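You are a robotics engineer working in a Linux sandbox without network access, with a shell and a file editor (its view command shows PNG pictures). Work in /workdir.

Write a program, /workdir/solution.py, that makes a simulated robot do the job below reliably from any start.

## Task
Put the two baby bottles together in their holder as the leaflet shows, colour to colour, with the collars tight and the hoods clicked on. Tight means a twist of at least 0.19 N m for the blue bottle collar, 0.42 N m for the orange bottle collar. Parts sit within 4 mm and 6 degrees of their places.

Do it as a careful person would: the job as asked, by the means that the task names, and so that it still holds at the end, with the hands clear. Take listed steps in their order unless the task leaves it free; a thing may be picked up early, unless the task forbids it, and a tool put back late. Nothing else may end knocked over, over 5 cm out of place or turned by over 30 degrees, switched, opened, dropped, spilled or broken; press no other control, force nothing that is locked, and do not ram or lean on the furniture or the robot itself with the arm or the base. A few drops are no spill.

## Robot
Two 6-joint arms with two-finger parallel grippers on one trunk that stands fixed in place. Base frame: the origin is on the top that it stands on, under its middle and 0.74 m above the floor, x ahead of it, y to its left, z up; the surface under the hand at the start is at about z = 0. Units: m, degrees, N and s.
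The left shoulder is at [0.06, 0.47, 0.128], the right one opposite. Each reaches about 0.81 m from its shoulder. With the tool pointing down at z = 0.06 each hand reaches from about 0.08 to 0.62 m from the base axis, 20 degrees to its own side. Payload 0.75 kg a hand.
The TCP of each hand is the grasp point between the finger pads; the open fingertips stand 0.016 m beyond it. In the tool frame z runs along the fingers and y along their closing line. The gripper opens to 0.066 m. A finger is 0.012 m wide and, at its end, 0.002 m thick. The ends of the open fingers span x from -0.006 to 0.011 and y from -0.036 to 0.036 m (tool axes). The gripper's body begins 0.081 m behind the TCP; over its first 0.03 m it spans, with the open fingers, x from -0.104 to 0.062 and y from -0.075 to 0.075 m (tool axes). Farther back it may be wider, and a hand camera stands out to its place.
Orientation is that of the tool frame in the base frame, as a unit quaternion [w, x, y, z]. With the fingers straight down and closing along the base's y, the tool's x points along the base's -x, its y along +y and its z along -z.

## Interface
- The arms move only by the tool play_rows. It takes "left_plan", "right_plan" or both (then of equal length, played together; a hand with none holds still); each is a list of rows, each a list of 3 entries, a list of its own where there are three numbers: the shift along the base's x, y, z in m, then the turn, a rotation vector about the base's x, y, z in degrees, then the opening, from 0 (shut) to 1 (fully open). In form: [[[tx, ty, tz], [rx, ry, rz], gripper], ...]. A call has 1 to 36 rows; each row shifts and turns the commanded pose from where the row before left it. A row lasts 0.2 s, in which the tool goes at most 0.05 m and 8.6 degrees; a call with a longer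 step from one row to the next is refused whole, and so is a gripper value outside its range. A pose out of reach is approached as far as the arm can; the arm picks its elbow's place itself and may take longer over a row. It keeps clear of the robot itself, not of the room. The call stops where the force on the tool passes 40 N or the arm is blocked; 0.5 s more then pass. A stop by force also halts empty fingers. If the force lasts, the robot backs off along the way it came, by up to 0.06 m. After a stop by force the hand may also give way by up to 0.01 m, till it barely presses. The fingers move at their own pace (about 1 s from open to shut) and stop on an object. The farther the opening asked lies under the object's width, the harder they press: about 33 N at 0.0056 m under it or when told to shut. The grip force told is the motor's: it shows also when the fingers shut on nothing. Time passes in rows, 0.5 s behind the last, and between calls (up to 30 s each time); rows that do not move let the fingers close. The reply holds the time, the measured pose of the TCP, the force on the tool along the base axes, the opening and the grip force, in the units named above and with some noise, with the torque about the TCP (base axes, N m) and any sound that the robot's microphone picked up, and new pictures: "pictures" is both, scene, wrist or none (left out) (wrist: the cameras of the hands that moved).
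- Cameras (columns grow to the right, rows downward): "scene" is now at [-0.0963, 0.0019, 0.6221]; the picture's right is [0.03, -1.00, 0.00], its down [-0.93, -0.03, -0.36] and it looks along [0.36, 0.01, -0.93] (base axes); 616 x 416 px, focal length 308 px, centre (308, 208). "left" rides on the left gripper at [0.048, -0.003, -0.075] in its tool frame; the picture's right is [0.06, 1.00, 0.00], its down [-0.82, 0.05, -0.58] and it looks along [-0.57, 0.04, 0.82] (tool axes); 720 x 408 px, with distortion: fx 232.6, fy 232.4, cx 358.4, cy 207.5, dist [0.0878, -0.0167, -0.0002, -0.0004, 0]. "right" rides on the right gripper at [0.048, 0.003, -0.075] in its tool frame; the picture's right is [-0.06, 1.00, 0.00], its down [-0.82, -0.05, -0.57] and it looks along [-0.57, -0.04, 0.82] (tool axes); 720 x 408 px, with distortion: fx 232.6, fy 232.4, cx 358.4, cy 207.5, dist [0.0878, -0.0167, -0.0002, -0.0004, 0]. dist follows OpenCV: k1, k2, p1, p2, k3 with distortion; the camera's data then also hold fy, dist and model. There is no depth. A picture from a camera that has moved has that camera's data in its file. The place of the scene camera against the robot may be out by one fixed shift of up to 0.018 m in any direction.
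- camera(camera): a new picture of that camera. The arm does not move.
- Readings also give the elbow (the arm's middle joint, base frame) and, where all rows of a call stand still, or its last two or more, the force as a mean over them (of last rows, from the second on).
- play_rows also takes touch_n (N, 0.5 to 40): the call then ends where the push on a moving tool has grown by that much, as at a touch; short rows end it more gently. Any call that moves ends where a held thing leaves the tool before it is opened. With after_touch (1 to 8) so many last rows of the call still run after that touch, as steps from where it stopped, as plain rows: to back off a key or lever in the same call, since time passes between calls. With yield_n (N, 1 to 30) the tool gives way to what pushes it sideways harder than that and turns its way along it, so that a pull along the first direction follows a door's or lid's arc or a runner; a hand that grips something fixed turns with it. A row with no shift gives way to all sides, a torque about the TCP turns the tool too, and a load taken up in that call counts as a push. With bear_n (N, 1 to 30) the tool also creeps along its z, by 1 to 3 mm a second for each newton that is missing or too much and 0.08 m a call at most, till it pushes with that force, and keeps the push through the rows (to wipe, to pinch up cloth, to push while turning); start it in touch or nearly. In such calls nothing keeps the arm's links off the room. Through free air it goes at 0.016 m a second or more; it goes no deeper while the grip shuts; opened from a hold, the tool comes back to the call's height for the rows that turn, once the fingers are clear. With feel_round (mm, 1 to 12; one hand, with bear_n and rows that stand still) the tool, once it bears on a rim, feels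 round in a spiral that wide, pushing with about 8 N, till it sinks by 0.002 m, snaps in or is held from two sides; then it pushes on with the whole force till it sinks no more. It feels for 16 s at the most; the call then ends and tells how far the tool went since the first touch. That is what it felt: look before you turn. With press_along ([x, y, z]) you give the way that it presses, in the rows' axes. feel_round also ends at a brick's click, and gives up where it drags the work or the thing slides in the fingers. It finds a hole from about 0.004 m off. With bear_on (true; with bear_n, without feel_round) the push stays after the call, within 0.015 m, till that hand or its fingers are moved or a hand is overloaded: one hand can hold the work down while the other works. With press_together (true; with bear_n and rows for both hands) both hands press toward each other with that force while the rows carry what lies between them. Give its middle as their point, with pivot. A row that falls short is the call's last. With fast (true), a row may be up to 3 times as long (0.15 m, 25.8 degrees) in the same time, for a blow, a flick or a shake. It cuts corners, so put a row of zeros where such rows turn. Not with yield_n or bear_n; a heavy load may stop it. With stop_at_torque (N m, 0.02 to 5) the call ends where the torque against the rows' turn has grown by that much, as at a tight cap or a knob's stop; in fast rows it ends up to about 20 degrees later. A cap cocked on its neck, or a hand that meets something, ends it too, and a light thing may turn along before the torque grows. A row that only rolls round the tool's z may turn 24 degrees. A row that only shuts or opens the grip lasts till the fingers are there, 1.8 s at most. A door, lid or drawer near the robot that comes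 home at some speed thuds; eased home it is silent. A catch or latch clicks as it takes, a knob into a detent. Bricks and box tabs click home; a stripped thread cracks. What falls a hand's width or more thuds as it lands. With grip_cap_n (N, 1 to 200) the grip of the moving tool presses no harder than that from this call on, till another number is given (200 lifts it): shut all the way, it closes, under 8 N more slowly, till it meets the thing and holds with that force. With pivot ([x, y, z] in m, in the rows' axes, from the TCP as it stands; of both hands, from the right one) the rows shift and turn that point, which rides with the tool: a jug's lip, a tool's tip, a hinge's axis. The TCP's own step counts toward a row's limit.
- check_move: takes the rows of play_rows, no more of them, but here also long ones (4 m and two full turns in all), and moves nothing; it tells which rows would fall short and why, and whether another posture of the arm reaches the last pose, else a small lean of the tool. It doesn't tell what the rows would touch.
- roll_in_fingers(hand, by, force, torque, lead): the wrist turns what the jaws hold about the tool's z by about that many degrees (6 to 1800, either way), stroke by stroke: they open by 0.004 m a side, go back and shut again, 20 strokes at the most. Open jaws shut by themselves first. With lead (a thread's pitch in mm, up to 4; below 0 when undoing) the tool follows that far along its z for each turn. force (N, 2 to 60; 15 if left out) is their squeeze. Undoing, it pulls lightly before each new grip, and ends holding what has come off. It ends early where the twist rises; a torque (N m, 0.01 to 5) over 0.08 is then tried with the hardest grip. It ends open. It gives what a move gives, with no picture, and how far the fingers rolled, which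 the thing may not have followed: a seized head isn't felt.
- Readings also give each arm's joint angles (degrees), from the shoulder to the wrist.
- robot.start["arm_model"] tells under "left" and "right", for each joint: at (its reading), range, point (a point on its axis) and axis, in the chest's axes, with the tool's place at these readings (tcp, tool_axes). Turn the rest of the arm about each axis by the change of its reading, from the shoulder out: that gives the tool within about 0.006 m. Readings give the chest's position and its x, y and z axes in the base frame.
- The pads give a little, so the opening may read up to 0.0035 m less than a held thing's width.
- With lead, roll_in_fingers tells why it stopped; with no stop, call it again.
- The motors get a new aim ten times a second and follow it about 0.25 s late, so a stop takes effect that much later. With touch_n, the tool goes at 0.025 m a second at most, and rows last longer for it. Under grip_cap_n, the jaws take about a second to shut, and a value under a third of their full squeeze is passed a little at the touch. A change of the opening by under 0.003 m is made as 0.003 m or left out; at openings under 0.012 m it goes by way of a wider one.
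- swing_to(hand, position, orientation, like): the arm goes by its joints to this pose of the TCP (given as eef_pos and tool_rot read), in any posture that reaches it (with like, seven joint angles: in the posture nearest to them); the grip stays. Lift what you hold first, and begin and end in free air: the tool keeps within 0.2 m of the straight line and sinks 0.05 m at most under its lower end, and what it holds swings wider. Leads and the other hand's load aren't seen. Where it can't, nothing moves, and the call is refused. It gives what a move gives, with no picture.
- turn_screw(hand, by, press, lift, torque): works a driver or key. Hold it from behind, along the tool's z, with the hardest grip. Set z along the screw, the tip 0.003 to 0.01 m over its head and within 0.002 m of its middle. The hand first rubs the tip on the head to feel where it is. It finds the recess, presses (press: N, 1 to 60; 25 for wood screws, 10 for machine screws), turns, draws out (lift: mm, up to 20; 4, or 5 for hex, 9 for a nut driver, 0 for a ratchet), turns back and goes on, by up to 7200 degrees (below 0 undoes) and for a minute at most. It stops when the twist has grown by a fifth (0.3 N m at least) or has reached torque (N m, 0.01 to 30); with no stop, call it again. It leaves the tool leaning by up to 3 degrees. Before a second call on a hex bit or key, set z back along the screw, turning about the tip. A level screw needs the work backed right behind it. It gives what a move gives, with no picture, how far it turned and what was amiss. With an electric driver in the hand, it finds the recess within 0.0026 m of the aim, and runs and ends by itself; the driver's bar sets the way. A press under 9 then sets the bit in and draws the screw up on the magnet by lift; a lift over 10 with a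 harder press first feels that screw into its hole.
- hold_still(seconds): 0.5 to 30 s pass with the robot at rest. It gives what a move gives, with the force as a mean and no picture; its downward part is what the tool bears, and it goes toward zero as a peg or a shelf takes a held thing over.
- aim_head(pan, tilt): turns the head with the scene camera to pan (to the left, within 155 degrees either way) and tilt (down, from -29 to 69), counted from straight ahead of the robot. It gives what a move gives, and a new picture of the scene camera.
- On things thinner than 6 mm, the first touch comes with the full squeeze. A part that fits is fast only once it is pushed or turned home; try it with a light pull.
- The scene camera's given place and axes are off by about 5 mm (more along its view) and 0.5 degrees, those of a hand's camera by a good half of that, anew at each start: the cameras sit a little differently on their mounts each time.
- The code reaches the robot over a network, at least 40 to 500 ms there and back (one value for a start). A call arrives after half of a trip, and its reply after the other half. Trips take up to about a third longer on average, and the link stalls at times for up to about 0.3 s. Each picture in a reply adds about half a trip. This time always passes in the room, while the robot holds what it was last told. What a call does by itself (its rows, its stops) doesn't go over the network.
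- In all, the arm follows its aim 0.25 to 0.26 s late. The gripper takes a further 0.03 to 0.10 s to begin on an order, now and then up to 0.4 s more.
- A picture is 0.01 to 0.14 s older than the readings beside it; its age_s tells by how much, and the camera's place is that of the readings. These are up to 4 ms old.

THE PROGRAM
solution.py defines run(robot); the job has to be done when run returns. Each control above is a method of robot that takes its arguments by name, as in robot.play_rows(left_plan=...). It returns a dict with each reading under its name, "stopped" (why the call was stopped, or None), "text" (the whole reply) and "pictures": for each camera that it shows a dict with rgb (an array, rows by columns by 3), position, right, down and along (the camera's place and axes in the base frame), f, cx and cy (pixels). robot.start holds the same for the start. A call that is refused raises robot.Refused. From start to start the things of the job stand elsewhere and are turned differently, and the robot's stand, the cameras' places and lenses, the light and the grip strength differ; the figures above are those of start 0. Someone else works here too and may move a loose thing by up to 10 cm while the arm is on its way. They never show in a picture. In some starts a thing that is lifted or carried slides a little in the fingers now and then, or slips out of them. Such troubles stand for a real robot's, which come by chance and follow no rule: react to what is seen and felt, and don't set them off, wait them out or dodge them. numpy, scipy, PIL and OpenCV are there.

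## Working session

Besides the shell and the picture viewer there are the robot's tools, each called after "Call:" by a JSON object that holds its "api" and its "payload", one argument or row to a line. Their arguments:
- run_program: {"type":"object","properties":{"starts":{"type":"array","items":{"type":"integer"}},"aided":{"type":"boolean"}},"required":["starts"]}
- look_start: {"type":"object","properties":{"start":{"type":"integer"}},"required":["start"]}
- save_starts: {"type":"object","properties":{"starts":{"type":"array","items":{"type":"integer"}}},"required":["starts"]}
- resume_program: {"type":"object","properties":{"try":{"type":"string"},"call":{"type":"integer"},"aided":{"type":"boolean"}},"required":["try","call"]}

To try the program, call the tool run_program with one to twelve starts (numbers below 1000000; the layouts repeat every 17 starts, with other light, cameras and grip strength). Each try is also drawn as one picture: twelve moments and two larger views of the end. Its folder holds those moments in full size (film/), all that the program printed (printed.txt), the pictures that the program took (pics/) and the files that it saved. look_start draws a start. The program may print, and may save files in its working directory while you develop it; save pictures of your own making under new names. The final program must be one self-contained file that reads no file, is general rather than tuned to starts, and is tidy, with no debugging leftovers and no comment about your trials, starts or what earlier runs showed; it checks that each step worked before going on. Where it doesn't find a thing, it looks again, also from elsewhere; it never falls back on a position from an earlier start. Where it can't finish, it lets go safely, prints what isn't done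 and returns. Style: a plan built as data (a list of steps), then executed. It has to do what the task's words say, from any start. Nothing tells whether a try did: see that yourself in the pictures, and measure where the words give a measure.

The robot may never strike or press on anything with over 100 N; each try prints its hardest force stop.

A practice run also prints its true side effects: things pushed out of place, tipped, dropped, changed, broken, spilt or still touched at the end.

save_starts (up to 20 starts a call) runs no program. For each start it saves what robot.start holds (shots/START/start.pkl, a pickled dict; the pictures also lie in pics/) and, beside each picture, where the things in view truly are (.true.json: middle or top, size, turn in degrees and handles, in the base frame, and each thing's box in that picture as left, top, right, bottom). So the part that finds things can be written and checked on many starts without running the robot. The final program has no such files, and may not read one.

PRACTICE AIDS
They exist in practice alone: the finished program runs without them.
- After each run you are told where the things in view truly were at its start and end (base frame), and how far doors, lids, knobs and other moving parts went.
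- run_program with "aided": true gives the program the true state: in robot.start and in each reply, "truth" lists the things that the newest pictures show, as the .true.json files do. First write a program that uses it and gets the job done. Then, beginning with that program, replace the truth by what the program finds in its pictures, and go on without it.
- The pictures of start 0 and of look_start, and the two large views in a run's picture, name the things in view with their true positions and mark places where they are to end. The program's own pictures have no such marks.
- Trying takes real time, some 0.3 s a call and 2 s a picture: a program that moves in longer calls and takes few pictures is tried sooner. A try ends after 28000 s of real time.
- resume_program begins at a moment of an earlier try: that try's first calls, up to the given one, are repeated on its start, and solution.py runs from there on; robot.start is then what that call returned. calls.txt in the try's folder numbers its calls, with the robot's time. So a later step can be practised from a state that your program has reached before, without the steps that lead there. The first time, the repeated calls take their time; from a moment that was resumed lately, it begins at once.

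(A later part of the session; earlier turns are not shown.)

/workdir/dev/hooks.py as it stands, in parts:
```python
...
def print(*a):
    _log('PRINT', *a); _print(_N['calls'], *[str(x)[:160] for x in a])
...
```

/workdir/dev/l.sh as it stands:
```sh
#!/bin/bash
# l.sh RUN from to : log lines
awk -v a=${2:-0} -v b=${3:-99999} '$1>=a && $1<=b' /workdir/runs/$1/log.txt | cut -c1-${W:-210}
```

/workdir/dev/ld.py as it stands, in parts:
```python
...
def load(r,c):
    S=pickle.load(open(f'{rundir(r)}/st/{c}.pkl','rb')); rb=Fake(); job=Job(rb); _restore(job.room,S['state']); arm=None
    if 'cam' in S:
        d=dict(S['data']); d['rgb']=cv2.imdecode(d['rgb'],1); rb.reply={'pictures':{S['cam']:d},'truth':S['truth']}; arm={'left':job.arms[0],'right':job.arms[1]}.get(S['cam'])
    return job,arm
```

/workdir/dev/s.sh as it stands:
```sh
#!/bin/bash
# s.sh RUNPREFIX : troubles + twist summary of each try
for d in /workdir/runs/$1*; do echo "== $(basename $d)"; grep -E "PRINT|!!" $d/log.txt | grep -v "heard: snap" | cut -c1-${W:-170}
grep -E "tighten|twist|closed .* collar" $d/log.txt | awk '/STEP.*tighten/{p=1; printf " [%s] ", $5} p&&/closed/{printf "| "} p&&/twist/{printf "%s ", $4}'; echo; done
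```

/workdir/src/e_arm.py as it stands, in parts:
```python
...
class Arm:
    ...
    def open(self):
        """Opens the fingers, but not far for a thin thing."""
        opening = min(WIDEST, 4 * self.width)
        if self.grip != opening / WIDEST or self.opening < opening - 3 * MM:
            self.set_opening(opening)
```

Call:
{"api": "run_program", "payload": {
  "starts": [12,17,18,19,20,21,22,23,24,25,26,33],
  "aided": true
}}

```text
start 12: the program ran to its end; ended at 1095 s after 544 calls; force stops 0; side effects: none; picture: runs/029_start12/film.png
truly, at the start (base frame, m): bottle holder middle [0.243, 0.025, 0.015], turned 110.0 degrees; blue baby bottle middle [0.047, 0.275, 0.058], turned 137.0 degrees; bottle teat middle [0.06, 0.165, 0.021], turned -73.0 degrees; orange baby bottle middle [0.42, -0.332, 0.058], turned -110.0 degrees; bottle teat middle [0.063, -0.201, 0.021], turned 127.0 degrees; orange handle ring middle [0.265, -0.259, 0.025], turned 70.0 degrees; blue bottle collar middle [0.127, -0.296, 0.009], turned -52.0 degrees; blue bottle hood middle [0.114, 0.042, 0.022], turned 159.0 degrees; orange bottle collar middle [0.268, 0.206, 0.009], turned 148.0 degrees; orange bottle hood middle [0.211, -0.392, 0.022], turned -16.0 degrees; leaflet middle [0.492, 0.043, 0.133], turned -96.0 degrees
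truly, at the end (base frame, m): bottle holder middle [0.242, 0.025, 0.015], turned 109.0 degrees; blue baby bottle middle [0.221, 0.082, 0.064], turned 88.0 degrees; orange baby bottle middle [0.261, -0.032, 0.064], turned 0.0 degrees; orange handle ring middle [0.261, -0.033, 0.085], turned 109.0 degrees; blue bottle collar middle [0.221, 0.082, 0.119], turned -85.0 degrees; blue bottle hood middle [0.221, 0.082, 0.143], turned -165.0 degrees; orange bottle collar middle [0.261, -0.032, 0.118], turned -175.0 degrees; orange bottle hood middle [0.261, -0.032, 0.143], turned 17.0 degrees; mug middle [0.53, 0.52, 0.048], turned -50.0 degrees
544 Both bottles are put together.
544 pics 118 real 1395 cpu 68

start 17: the program ran to its end; ended at 1214 s after 530 calls; force stops 0; side effects: none; picture: runs/029_start17/film.png
truly, at the start (base frame, m): bottle holder middle [0.133, -0.049, 0.015], turned -91.0 degrees; blue baby bottle middle [0.117, 0.133, 0.058], turned 179.0 degrees; bottle teat middle [0.097, 0.241, 0.021], turned 99.0 degrees; orange baby bottle middle [0.24, -0.238, 0.058], turned 61.0 degrees; bottle teat middle [0.014, -0.147, 0.021], turned 0.0 degrees; orange handle ring middle [0.157, -0.336, 0.025], turned -180.0 degrees; blue bottle collar middle [0.245, -0.15, 0.009], turned -111.0 degrees; blue bottle hood middle [0.247, 0.182, 0.022], turned 15.0 degrees; orange bottle collar middle [0.151, 0.319, 0.009], turned -113.0 degrees; orange bottle hood middle [-0.003, -0.253, 0.022], turned 128.0 degrees; leaflet middle [0.405, -0.119, 0.133], turned -88.0 degrees; mug middle [0.48, 0.47, 0.048], turned -50.0 degrees
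truly, at the end (base frame, m): bottle holder middle [0.134, -0.048, 0.015], turned -91.0 degrees; blue baby bottle middle [0.135, 0.011, 0.064], turned 120.0 degrees; orange baby bottle middle [0.132, -0.107, 0.064], turned -26.0 degrees; bottle teat middle [0.133, -0.107, 0.137], turned -79.0 degrees; orange handle ring middle [0.133, -0.107, 0.085], turned 90.0 degrees; blue bottle collar middle [0.135, 0.011, 0.119], turned 175.0 degrees; blue bottle hood middle [0.135, 0.011, 0.143], turned 2.0 degrees; orange bottle collar middle [0.132, -0.107, 0.118], turned -9.0 degrees; orange bottle hood middle [0.132, -0.107, 0.143], turned 97.0 degrees; mug middle [0.48, 0.47, 0.048], turned -50.0 degrees; leaflet middle [0.405, -0.119, 0.133], turned -88.0 degrees
530 Both bottles are put together.
530 pics 122 real 1485 cpu 68

start 18: the program ran to its end; ended at 1042 s after 511 calls; force stops 0; side effects: none; picture: runs/029_start18/film.png
truly, at the start (base frame, m): bottle holder middle [0.188, -0.098, 0.015], turned -89.0 degrees; blue baby bottle middle [0.07, 0.126, 0.058], turned 123.0 degrees; bottle teat middle [0.064, 0.237, 0.021], turned -154.0 degrees; orange baby bottle middle [0.309, -0.204, 0.058], turned -161.0 degrees; bottle teat middle [0.075, -0.242, 0.021], turned -31.0 degrees; orange handle ring middle [0.246, -0.494, 0.025], turned 132.0 degrees; blue bottle collar middle [0.119, -0.329, 0.009], turned -84.0 degrees; blue bottle hood middle [0.208, 0.282, 0.022], turned 79.0 degrees; orange bottle collar middle [0.296, 0.14, 0.009], turned -34.0 degrees; orange bottle hood middle [0.333, -0.29, 0.022], turned -177.0 degrees; leaflet middle [0.487, -0.166, 0.133], turned -92.0 degrees
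truly, at the end (base frame, m): bottle holder middle [0.187, -0.099, 0.015], turned -90.0 degrees; blue baby bottle middle [0.186, -0.039, 0.064], turned 60.0 degrees; orange baby bottle middle [0.186, -0.159, 0.064], turned 111.0 degrees; bottle teat middle [0.185, -0.158, 0.137], turned -175.0 degrees; orange handle ring middle [0.186, -0.158, 0.085], turned 90.0 degrees; blue bottle collar middle [0.186, -0.039, 0.119], turned -145.0 degrees; blue bottle hood middle [0.186, -0.039, 0.143], turned 51.0 degrees; orange bottle collar middle [0.186, -0.159, 0.118], turned -154.0 degrees; orange bottle hood middle [0.186, -0.159, 0.143], turned -149.0 degrees; mug middle [0.53, 0.42, 0.048], turned -50.0 degrees; leaflet middle [0.487, -0.166, 0.133], turned -92.0 degrees
511 Both bottles are put together.
511 pics 116 real 1351 cpu 65

start 19: the program ran to its end; ended at 1141 s after 572 calls; force stops 0; side effects: none; picture: runs/029_start19/film.png
truly, at the start (base frame, m): bottle holder middle [0.158, 0.047, 0.015], turned 99.0 degrees; blue baby bottle middle [0.024, 0.12, 0.058], turned 76.0 degrees; bottle teat middle [0.276, 0.097, 0.021], turned -133.0 degrees; orange baby bottle middle [0.041, -0.168, 0.058], turned 0.0 degrees; bottle teat middle [0.238, -0.211, 0.021], turned -121.0 degrees; orange handle ring middle [0.43, -0.283, 0.025], turned 179.0 degrees; blue bottle collar middle [-0.007, -0.322, 0.009], turned -41.0 degrees; blue bottle hood middle [0.212, 0.222, 0.022], turned -106.0 degrees; orange bottle collar middle [0.272, 0.332, 0.009], turned 72.0 degrees; orange bottle hood middle [0.123, -0.337, 0.022], turned -132.0 degrees; leaflet middle [0.461, 0.058, 0.133], turned -93.0 degrees
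truly, at the end (base frame, m): bottle holder middle [0.158, 0.048, 0.015], turned 99.0 degrees; blue baby bottle middle [0.148, 0.107, 0.064], turned 1.0 degrees; orange baby bottle middle [0.168, -0.013, 0.064], turned -80.0 degrees; orange handle ring middle [0.168, -0.012, 0.085], turned 98.0 degrees; blue bottle collar middle [0.148, 0.107, 0.119], turned 47.0 degrees; blue bottle hood middle [0.148, 0.107, 0.143], turned -128.0 degrees; orange bottle collar middle [0.168, -0.013, 0.118], turned -47.0 degrees; orange bottle hood middle [0.168, -0.013, 0.143], turned -47.0 degrees; mug middle [0.53, 0.52, 0.048], turned -50.0 degrees; leaflet middle [0.461, 0.058, 0.133], turned -93.0 degrees
194 Trying to fit the blue collar: the blue collar cannot be put down in this grip
572 Both bottles are put together.
572 pics 126 real 1456 cpu 72

start 20: the program ran to its end; ended at 1196 s after 537 calls; force stops 0; side effects: none; picture: runs/029_start20/film.png
truly, at the start (base frame, m): bottle holder middle [0.175, -0.029, 0.015], turned 102.0 degrees; blue baby bottle middle [0.077, 0.231, 0.058], turned -172.0 degrees; bottle teat middle [0.323, 0.273, 0.021], turned -180.0 degrees; orange baby bottle middle [0.315, -0.087, 0.058], turned 165.0 degrees; bottle teat middle [0.208, 0.135, 0.021], turned -7.0 degrees; orange handle ring middle [0.218, -0.243, 0.025], turned 173.0 degrees; blue bottle collar middle [0.22, -0.464, 0.009], turned -30.0 degrees; blue bottle hood middle [0.24, 0.274, 0.022], turned 40.0 degrees; orange bottle collar middle [0.311, 0.102, 0.009], turned 94.0 degrees; orange bottle hood middle [0.063, -0.21, 0.022], turned 36.0 degrees; leaflet middle [0.491, -0.05, 0.133], turned -97.0 degrees; mug middle [0.53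, 0.52, 0.048], turned -50.0 degrees
truly, at the end (base frame, m): bottle holder middle [0.175, -0.028, 0.015], turned 102.0 degrees; blue baby bottle middle [0.164, 0.029, 0.064], turned 123.0 degrees; orange baby bottle middle [0.188, -0.086, 0.064], turned 85.0 degrees; bottle teat middle [0.188, -0.086, 0.137], turned -126.0 degrees; orange handle ring middle [0.187, -0.086, 0.085], turned 101.0 degrees; blue bottle collar middle [0.164, 0.029, 0.119], turned -153.0 degrees; blue bottle hood middle [0.164, 0.029, 0.143], turned 6.0 degrees; orange bottle collar middle [0.188, -0.086, 0.118], turned -14.0 degrees; orange bottle hood middle [0.188, -0.086, 0.143], turned 16.0 degrees; mug middle [0.53, 0.52, 0.048], turned -50.0 degrees
537 Both bottles are put together.
537 pics 118 real 1477 cpu 66

start 21: the program ran to its end; ended at 1312 s after 588 calls; force stops 0; side effects: none; picture: runs/029_start21/film.png
truly, at the start (base frame, m): bottle holder middle [0.185, 0.138, 0.015], turned -86.0 degrees; blue baby bottle middle [0.292, -0.033, 0.058], turned 179.0 degrees; bottle teat middle [0.209, 0.512, 0.021], turned -112.0 degrees; orange baby bottle middle [0.15, -0.247, 0.058], turned -159.0 degrees; bottle teat middle [0.091, -0.006, 0.021], turned -169.0 degrees; orange handle ring middle [-0.011, -0.218, 0.025], turned -105.0 degrees; blue bottle collar middle [0.272, -0.197, 0.009], turned 49.0 degrees; blue bottle hood middle [0.295, 0.242, 0.022], turned 37.0 degrees; orange bottle collar middle [0.286, 0.354, 0.009], turned -19.0 degrees; orange bottle hood middle [0.085, -0.118, 0.022], turned -115.0 degrees; leaflet middle [0.491, 0.051, 0.133], turned -96.0 degrees
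truly, at the end (base frame, m): bottle holder middle [0.185, 0.138, 0.015], turned -87.0 degrees; blue baby bottle middle [0.181, 0.199, 0.064], turned 103.0 degrees; orange baby bottle middle [0.188, 0.077, 0.064], turned 117.0 degrees; orange handle ring middle [0.188, 0.076, 0.085], turned -87.0 degrees; blue bottle collar middle [0.181, 0.199, 0.119], turned -26.0 degrees; blue bottle hood middle [0.181, 0.199, 0.143], turned 7.0 degrees; orange bottle collar middle [0.188, 0.077, 0.118], turned -148.0 degrees; orange bottle hood middle [0.188, 0.077, 0.143], turned -98.0 degrees; mug middle [0.53, 0.62, 0.048], turned -50.0 degrees
588 Both bottles are put together.
588 pics 134 real 1590 cpu 67

start 22: the program ran to its end; ended at 1152 s after 537 calls; force stops 0; side effects: none; picture: runs/029_start22/film.png
truly, at the start (base frame, m): bottle holder middle [0.174, -0.012, 0.015], turned -85.0 degrees; blue baby bottle middle [0.042, 0.118, 0.058], turned 82.0 degrees; bottle teat middle [0.282, -0.044, 0.021], turned 91.0 degrees; orange baby bottle middle [0.282, 0.072, 0.058], turned -6.0 degrees; bottle teat middle [0.075, -0.126, 0.021], turned 15.0 degrees; orange handle ring middle [0.161, -0.219, 0.025], turned -108.0 degrees; blue bottle collar middle [0.031, -0.334, 0.009], turned 180.0 degrees; blue bottle hood middle [0.256, 0.179, 0.022], turned -167.0 degrees; orange bottle collar middle [0.157, 0.25, 0.009], turned -148.0 degrees; orange bottle hood middle [0.256, -0.3, 0.022], turned 130.0 degrees; leaflet middle [0.446, 0.024, 0.133], turned -89.0 degrees
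truly, at the end (base frame, m): bottle holder middle [0.174, -0.012, 0.015], turned -86.0 degrees; blue baby bottle middle [0.169, 0.047, 0.064], turned 34.0 degrees; orange baby bottle middle [0.178, -0.072, 0.064], turned -91.0 degrees; bottle teat middle [0.179, -0.072, 0.137], turned -76.0 degrees; orange handle ring middle [0.178, -0.072, 0.085], turned 94.0 degrees; blue bottle collar middle [0.169, 0.047, 0.119], turned -33.0 degrees; blue bottle hood middle [0.169, 0.047, 0.143], turned -179.0 degrees; orange bottle collar middle [0.178, -0.072, 0.118], turned 113.0 degrees; orange bottle hood middle [0.178, -0.072, 0.143], turned 162.0 degrees; mug middle [0.53, 0.52, 0.048], turned -50.0 degrees
537 Both bottles are put together.
537 pics 122 real 1415 cpu 69

start 23: the program ran to its end; ended at 1259 s after 522 calls; force stops 0; side effects: none; picture: runs/029_start23/film.png
truly, at the start (base frame, m): bottle holder middle [0.193, 0.08, 0.015], turned 72.0 degrees; blue baby bottle middle [0.258, 0.386, 0.058], turned 55.0 degrees; bottle teat middle [0.038, 0.21, 0.021], turned -57.0 degrees; orange baby bottle middle [0.322, -0.084, 0.058], turned 103.0 degrees; bottle teat middle [0.058, -0.173, 0.021], turned -170.0 degrees; orange handle ring middle [0.221, -0.435, 0.025], turned -127.0 degrees; blue bottle collar middle [0.038, -0.281, 0.009], turned 71.0 degrees; blue bottle hood middle [0.137, 0.299, 0.022], turned -37.0 degrees; orange bottle collar middle [0.244, 0.275, 0.009], turned -22.0 degrees; orange bottle hood middle [0.181, -0.138, 0.022], turned -61.0 degrees; leaflet middle [0.488, -0.024, 0.133], turned -93.0 degrees; mug middle [0.53, 0.52, 0.048], turned -50.0 degrees
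truly, at the end (base frame, m): bottle holder middle [0.192, 0.08, 0.015], turned 73.0 degrees; blue baby bottle middle [0.209, 0.138, 0.064], turned -33.0 degrees; orange baby bottle middle [0.175, 0.023, 0.064], turned -4.0 degrees; orange handle ring middle [0.176, 0.023, 0.085], turned -108.0 degrees; blue bottle collar middle [0.209, 0.138, 0.119], turned 131.0 degrees; blue bottle hood middle [0.209, 0.138, 0.143], turned -39.0 degrees; orange bottle collar middle [0.175, 0.023, 0.118], turned -172.0 degrees; orange bottle hood middle [0.175, 0.023, 0.143], turned -65.0 degrees; mug middle [0.53, 0.52, 0.048], turned -50.0 degrees
522 Both bottles are put together.
522 pics 116 real 1501 cpu 63

start 24: the program ran to its end; ended at 1141 s after 552 calls; force stops 0; side effects: none; picture: runs/029_start24/film.png
truly, at the start (base frame, m): bottle holder middle [0.164, 0.094, 0.015], turned -99.0 degrees; blue baby bottle middle [0.209, 0.482, 0.058], turned 166.0 degrees; bottle teat middle [0.165, 0.289, 0.021], turned 14.0 degrees; orange baby bottle middle [0.292, -0.058, 0.058], turned 18.0 degrees; bottle teat middle [0.006, -0.184, 0.021], turned -115.0 degrees; orange handle ring middle [0.108, -0.094, 0.025], turned 159.0 degrees; blue bottle collar middle [0.146, -0.188, 0.009], turned 20.0 degrees; blue bottle hood middle [0.302, 0.329, 0.022], turned 164.0 degrees; orange bottle collar middle [0.296, 0.078, 0.009], turned -179.0 degrees; orange bottle hood middle [0.037, -0.295, 0.022], turned -22.0 degrees; leaflet middle [0.461, 0.046, 0.133], turned -93.0 degrees
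truly, at the end (base frame, m): bottle holder middle [0.164, 0.095, 0.015], turned -100.0 degrees; blue baby bottle middle [0.174, 0.154, 0.064], turned 52.0 degrees; orange baby bottle middle [0.154, 0.037, 0.064], turned 105.0 degrees; orange handle ring middle [0.154, 0.038, 0.085], turned 80.0 degrees; blue bottle collar middle [0.174, 0.154, 0.119], turned -16.0 degrees; blue bottle hood middle [0.174, 0.154, 0.143], turned 124.0 degrees; orange bottle collar middle [0.154, 0.037, 0.118], turned -136.0 degrees; orange bottle hood middle [0.154, 0.037, 0.143], turned -66.0 degrees; mug middle [0.53, 0.62, 0.048], turned -50.0 degrees
552 Both bottles are put together.
552 pics 121 real 1495 cpu 67

start 25: the program ran to its end; ended at 1110 s after 550 calls; force stops 0; side effects: none; picture: runs/029_start25/film.png
truly, at the start (base frame, m): bottle holder middle [0.244, 0.06, 0.015], turned -91.0 degrees; blue baby bottle middle [0.018, 0.302, 0.058], turned -157.0 degrees; bottle teat middle [0.167, 0.327, 0.021], turned -69.0 degrees; orange baby bottle middle [0.033, -0.164, 0.058], turned -59.0 degrees; bottle teat middle [0.124, -0.018, 0.021], turned 62.0 degrees; orange handle ring middle [0.348, -0.267, 0.025], turned -139.0 degrees; blue bottle collar middle [0.033, -0.273, 0.009], turned -34.0 degrees; blue bottle hood middle [0.037, 0.199, 0.022], turned -162.0 degrees; orange bottle collar middle [0.271, 0.392, 0.009], turned 169.0 degrees; orange bottle hood middle [0.131, -0.299, 0.022], turned 171.0 degrees; mug middle [0.53, 0.62, 0.048], turned -50.0 degrees; leaflet middle [0.454, 0.094, 0.133], turned -84.0 degrees
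truly, at the end (base frame, m): bottle holder middle [0.243, 0.06, 0.015], turned -91.0 degrees; blue baby bottle middle [0.244, 0.119, 0.064], turned 173.0 degrees; orange baby bottle middle [0.242, 0.001, 0.064], turned -150.0 degrees; orange handle ring middle [0.242, 0.001, 0.085], turned 87.0 degrees; blue bottle collar middle [0.244, 0.119, 0.119], turned 12.0 degrees; blue bottle hood middle [0.244, 0.119, 0.143], turned -134.0 degrees; orange bottle collar middle [0.242, 0.001, 0.118], turned 33.0 degrees; orange bottle hood middle [0.242, 0.001, 0.143], turned -176.0 degrees; mug middle [0.53, 0.62, 0.048], turned -50.0 degrees; leaflet middle [0.454, 0.094, 0.133], turned -84.0 degrees
550 Both bottles are put together.
550 pics 118 real 1437 cpu 64

start 26: the program ran to its end; ended at 1073 s after 551 calls; force stops 0; side effects: none; picture: runs/029_start26/film.png
truly, at the start (base frame, m): bottle holder middle [0.286, 0.189, 0.015], turned 75.0 degrees; blue baby bottle middle [0.153, 0.044, 0.058], turned -18.0 degrees; bottle teat middle [0.171, 0.226, 0.021], turned 68.0 degrees; orange baby bottle middle [0.0, -0.104, 0.058], turned -147.0 degrees; bottle teat middle [0.308, -0.166, 0.021], turned 43.0 degrees; orange handle ring middle [0.216, -0.392, 0.025], turned -32.0 degrees; blue bottle collar middle [0.214, -0.119, 0.009], turned 79.0 degrees; blue bottle hood middle [0.13, 0.331, 0.022], turned -143.0 degrees; orange bottle collar middle [0.064, 0.093, 0.009], turned 162.0 degrees; orange bottle hood middle [0.096, -0.266, 0.022], turned 133.0 degrees; leaflet middle [0.486, 0.006, 0.133], turned -86.0 degrees; mug middle [0.53, 0.57, 0.048], turned -50.0 degrees
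truly, at the end (base frame, m): bottle holder middle [0.285, 0.19, 0.015], turned 74.0 degrees; blue baby bottle middle [0.302, 0.248, 0.064], turned -78.0 degrees; orange baby bottle middle [0.269, 0.133, 0.064], turned 102.0 degrees; orange handle ring middle [0.269, 0.133, 0.085], turned 75.0 degrees; blue bottle collar middle [0.302, 0.248, 0.119], turned 16.0 degrees; blue bottle hood middle [0.302, 0.248, 0.143], turned -98.0 degrees; orange bottle collar middle [0.269, 0.133, 0.118], turned 116.0 degrees; orange bottle hood middle [0.269, 0.133, 0.143], turned 148.0 degrees; mug middle [0.53, 0.57, 0.048], turned -50.0 degrees
92 Trying to fit the handle ring: the handle ring has moved
551 Both bottles are put together.
551 pics 128 real 1336 cpu 66

start 33: the program ran to its end; ended at 1282 s after 590 calls; force stops 0; side effects: none; picture: runs/029_start33/film.png
truly, at the start (base frame, m): bottle holder middle [0.25, 0.058, 0.015], turned 58.0 degrees; blue baby bottle middle [0.055, 0.118, 0.058], turned -68.0 degrees; bottle teat middle [0.045, 0.315, 0.021], turned 16.0 degrees; orange baby bottle middle [0.034, -0.224, 0.058], turned 55.0 degrees; bottle teat middle [0.286, -0.257, 0.021], turned -8.0 degrees; orange handle ring middle [0.281, -0.14, 0.025], turned -179.0 degrees; blue bottle collar middle [0.204, -0.297, 0.009], turned -22.0 degrees; blue bottle hood middle [0.144, 0.304, 0.022], turned -176.0 degrees; orange bottle collar middle [0.07, 0.201, 0.009], turned -71.0 degrees; orange bottle hood middle [0.271, -0.384, 0.022], turned -80.0 degrees; leaflet middle [0.47, -0.055, 0.133], turned -92.0 degrees; mug middle [0.53, 0.52, 0.048], turned -50.0 degrees
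truly, at the end (base frame, m): bottle holder middle [0.251, 0.059, 0.015], turned 58.0 degrees; blue baby bottle middle [0.281, 0.109, 0.064], turned -90.0 degrees; orange baby bottle middle [0.219, 0.009, 0.064], turned -71.0 degrees; orange handle ring middle [0.22, 0.009, 0.085], turned -120.0 degrees; blue bottle collar middle [0.281, 0.109, 0.119], turned 84.0 degrees; blue bottle hood middle [0.281, 0.109, 0.143], turned -179.0 degrees; orange bottle collar middle [0.219, 0.009, 0.118], turned -149.0 degrees; orange bottle hood middle [0.219, 0.009, 0.143], turned -36.0 degrees; mug middle [0.53, 0.52, 0.048], turned -50.0 degrees; leaflet middle [0.47, -0.055, 0.133], turned -92.0 degrees
590 Both bottles are put together.
590 pics 128 real 1571 cpu 74
```

```bash
cd /workdir; cp -r src tmp/src_029; dev/s.sh 029 | grep -v -E "Both bottles|pics"; W=170 dev/l.sh 029_start19 172 215 | grep -E "offer|go |PRINT|guess" | head -24
```

```text
== 029_start12
 [blue] | 0.34 0.4 0.46 0.4 0.41 0.57  [orange] | 0.72 0.68 0.72 
== 029_start17
 [blue] | 0.38 0.38 0.41 0.49 0.5  [orange] | 0.66 0.71 0.62 0.6 0.69 0.56 0.74 0.64 0.9 | 
== 029_start18
 [blue] | 0.37 0.39 0.39 0.42 0.44 0.31 0.65  [orange] | 0.66 0.75 0.71 
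== 029_start19
194 PRINT Trying to fit the blue collar: the blue collar cannot be put down in this grip
 [blue] | 0.41 0.41 0.45 0.22 0.48 0.53 0.61  [orange] | 0.63 0.75 0.71 
== 029_start20
 [blue] | 0.4 0.42 0.38 0.68  [orange] | 0.68 0.65 0.8 
== 029_start21
 [blue] | 0.29 0.34 0.39 0.41 0.93  [orange] | 0.51 0.56 0.56 0.61 0.59 0.8 0.66 | 
== 029_start22
 [blue] | 0.35 0.43 0.43 0.42 0.7  [orange] | 0.65 0.68 0.65 0.62 0.56 0.49 0.69 0.7 | 
== 029_start23
 [blue] | 0.86 0.87  [orange] | 0.63 0.83 0.81 
== 029_start24
 [blue] | 0.36 0.36 0.42 0.42 0.65  [orange] | 0.03 0.02 0.05 0.07 0.04 0.09 0.1 0.18 | 0.26 0.46 0.67 0.61 0.77 
== 029_start25
 [blue] | 0.4 0.35 0.46 0.36 0.47 0.27 0.44 0.5 0.44  [orange] | 0.6 0.59 0.56 0.72 0.64 0.77 
== 029_start26
92 PRINT Trying to fit the handle ring: the handle ring has moved
 [blue] | 0.36 0.32 0.37 0.35 0.34 0.37 0.32 0.33  [orange] | 0.65 0.7 0.66 
== 029_start33
 [blue] | 0.43 0.43 0.42 0.48  [orange] | 0.63 0.74 0.59 0.67 0.64 0.68 0.63 0.56 | 
173 go right [0.3, -0.43, 0.268] allowed 0 corners 2  ends 0.03277 0.1672
175 offer blue collar 1.728 right pitch 30 goal None 0
176 go right [-0.025, -0.32, 0.078] allowed 0 corners 2  ends 0.1657 0.04773
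194 PRINT Trying to fit the blue collar: the blue collar cannot be put down in this grip
197 go right [0.281, 0.039, 0.053] allowed 0 corners 4  ends 0.04717 0.01559
200     guess blue collar 0.3 0.68 t0.2 /0 [-0.8, -1.6, -0.0]
200     guess blue collar 4 0.66 t0.1 /0 [-0.6, -1.8, 0.2]
200     guess blue collar 8 0.67 t0.2 /0 [-0.6, -1.8, 0.2]
203     guess blue collar 0.3 0.68 t0.5 /1 [-0.9, -1.7, -1.1]
203     guess blue collar 4 0.68 t0.6 /1 [-0.8, -1.8, -1.0]
203     guess blue collar 8 0.68 t0.7 /1 [-0.7, -1.8, -0.9]
208 go right [0.3, -0.43, 0.268] allowed 0 corners 2  ends 0.02033 0.1672
210 offer blue collar 0.02321 left pitch 0 goal None 0
211 go left [0.28, 0.037, 0.079] allowed 0 corners 2  ends 0.1676 0.03018
```

View /workdir/runs/029_start26/film.png

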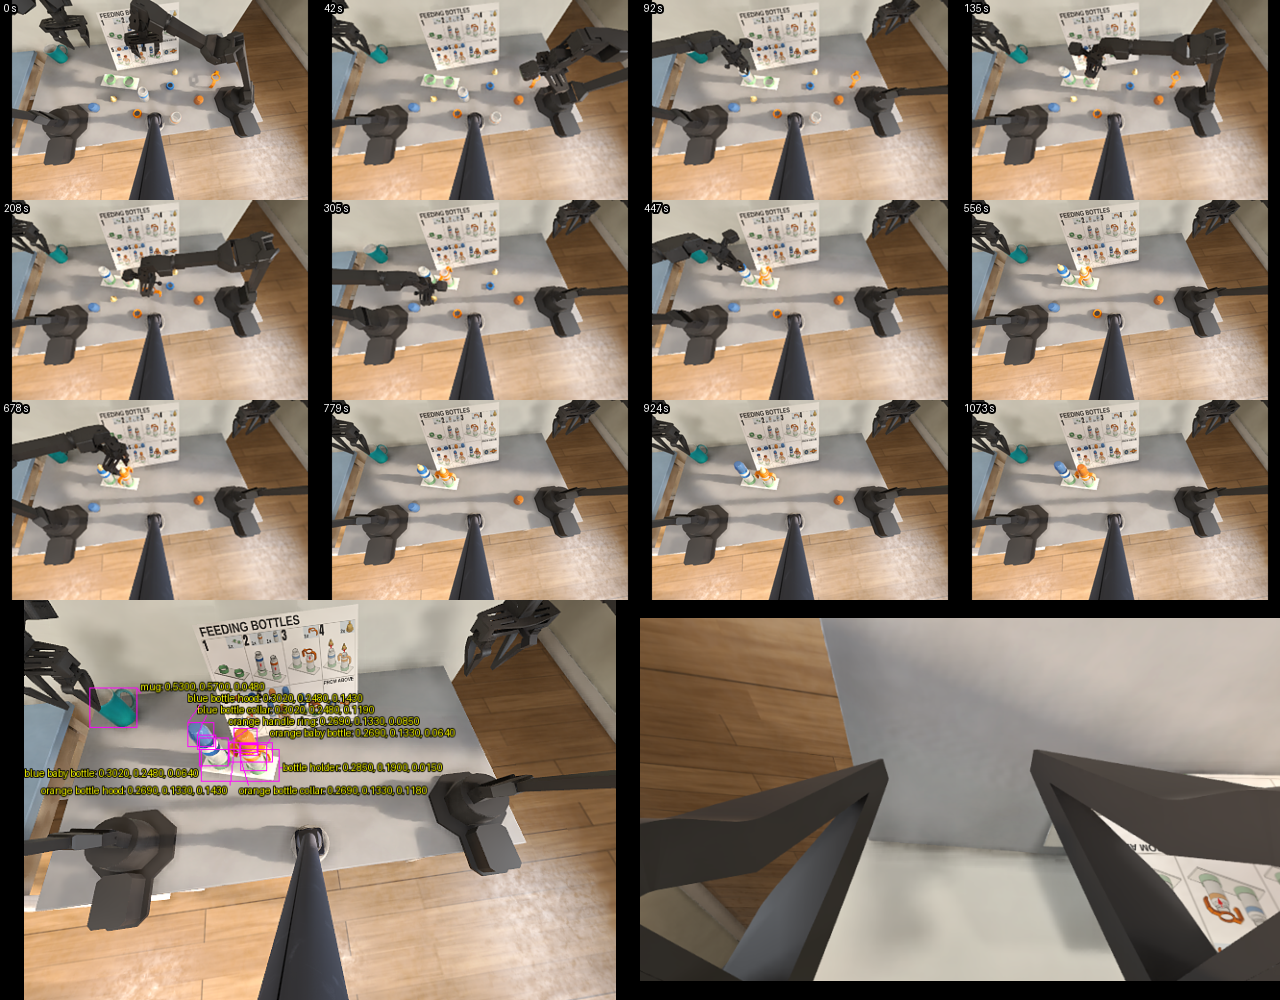

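```bash
cd /workdir; cat > dev/ringyaw.py <<'EOF'
import pickle,glob,sys,re,os
import numpy as np
for d in sorted(glob.glob(f'/workdir/runs/{sys.argv[1]}*')):
    steps=[(int(l.split()[0]),l.split()[3][:3]+l.split()[4][0]+l.split()[5][0]) for l in open(d+'/log.txt') if 'STEP' in l]
    z=[l.split('[')[1].split(']')[0].split(',')[2] for l in open(d+'/log.txt') if 'confirm orange collar' in l][:1]
    calls=sorted(int(os.path.basename(f)[:-4]) for f in glob.glob(d+'/st/[0-9]*.pkl')); out=[]; last=None; hy=None; ls=None
    a=[c for c,s in steps if s=='fitbt']
    for c in calls:
        if not a or c<a[0]: continue
        T={t['name']:t for t in pickle.load(open(f'{d}/st/{c}.pkl','rb'))['truth']}
        if 'bottle holder' in T: hy=T['bottle holder']['yaw']
        if 'orange handle ring' in T and hy is not None:
            y=round((T['orange handle ring']['yaw']-hy+90)%180-90); s=[s for k,s in steps if k<c][-1]
            if last is None or abs(y-last)>1: out.append(f'{s+":" if s!=ls else ""}{y}'); last=y; ls=s
    print(d[18:],z,' '.join(out))
EOF
python3 dev/ringyaw.py '02[679]'
```

```text
start4 [' 7.5'] fitbt:89 scrbc:-90 scroc:85 79 68 alihr:0 tigoc:-5 alihr:0
start5 [' 7.3'] fitbt:74 scroc:68 64 59 alihr:1 tigoc:-2 alihr:0
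start6 [] fitbt:-60
start7 [' 8.0'] fitbt:-61 scroc:10 3 -42 alihr:1
start10 [' 8.2'] fitbt:61 scroc:54 50 -6 alihr:0
start11 [' 6.9'] fitbt:60 scroc:52 46 41 alihr:15 10 1 tigoc:-3 alihr:-1
start12 [' 6.3'] fitbt:-61 scroc:-66 -70 -75 alihr:26 1
start13 [' 7.8'] fitbt:-59 fitoc:-57 scroc:-62 -70 78 alihr:0
start14 [' 7.5'] fitbt:-60 scroc:-66 -72 -85 alihr:0
start15 [' 7.8'] fitbt:-60 fitoc:-64 scroc:-72 -77 73 alihr:0
start6 [' 7.2'] fitbt:-60 scroc:-68 -73 -78 alihr:-9 -3 0 tigoc:-3 alihr:0
start8 [' 7.7'] fitbt:75 scroc:69 64 33 alihr:0 tigoc:-2
start12 [' 7.5'] fitbt:-60 scroc:-65 -69 -83 alihr:0
start17 [' 7.7'] fitbt:-76 fitoc:-78 scroc:-84 -88 62 alihr:0 tigoc:-9 alihr:-1 fitoh:1
start18 [' 8.1'] fitbt:-75 scroc:-80 -85 46 alihr:0
start19 [' 7.7'] fitbt:75 fitoc:73 scroc:68 62 33 alihr:-1
start20 [' 7.9'] fitbt:-90 scroc:85 80 38 alihr:0
start21 [' 7.9'] fitbt:89 scrbc:-90 fitoc:89 scroc:84 80 37 alihr:0 tigoc:-11 alihr:0
start22 [' 7.8'] fitbt:75 scroc:70 64 26 alihr:1 tigoc:-9 alihr:0
start23 [' 7.9'] fitbt:-59 fitoc:-61 scroc:-66 -71 65 alihr:0
start24 [' 6.9'] fitbt:-60 fitoc:-66 scroc:-72 -77 -81 alihr:0
start25 [' 7.7'] fitbt:76 scroc:71 66 32 alihr:0 tigoc:-2
start26 [' 7.5'] fitbt:75 fitoc:78 scroc:75 71 62 alihr:1
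start33 [' 7.8'] fitbt:89 scroc:83 78 42 alihr:1 tigoc:-8 alihr:0 fitoh:2
```

```bash
cd /workdir && ls && wc -l src/*.py && diff -rq src tmp/src_029
```

```text
dev
pics
runs
shots
solution.py
src
start0
tmp
   83 src/a_geometry.py
   97 src/b_shapes.py
   60 src/c_belief.py
  275 src/d_vision.py
  279 src/e_arm.py
  283 src/f_room.py
  109 src/g_parts.py
  660 src/h_job.py
   42 src/i_plan.py
 1888 total
```

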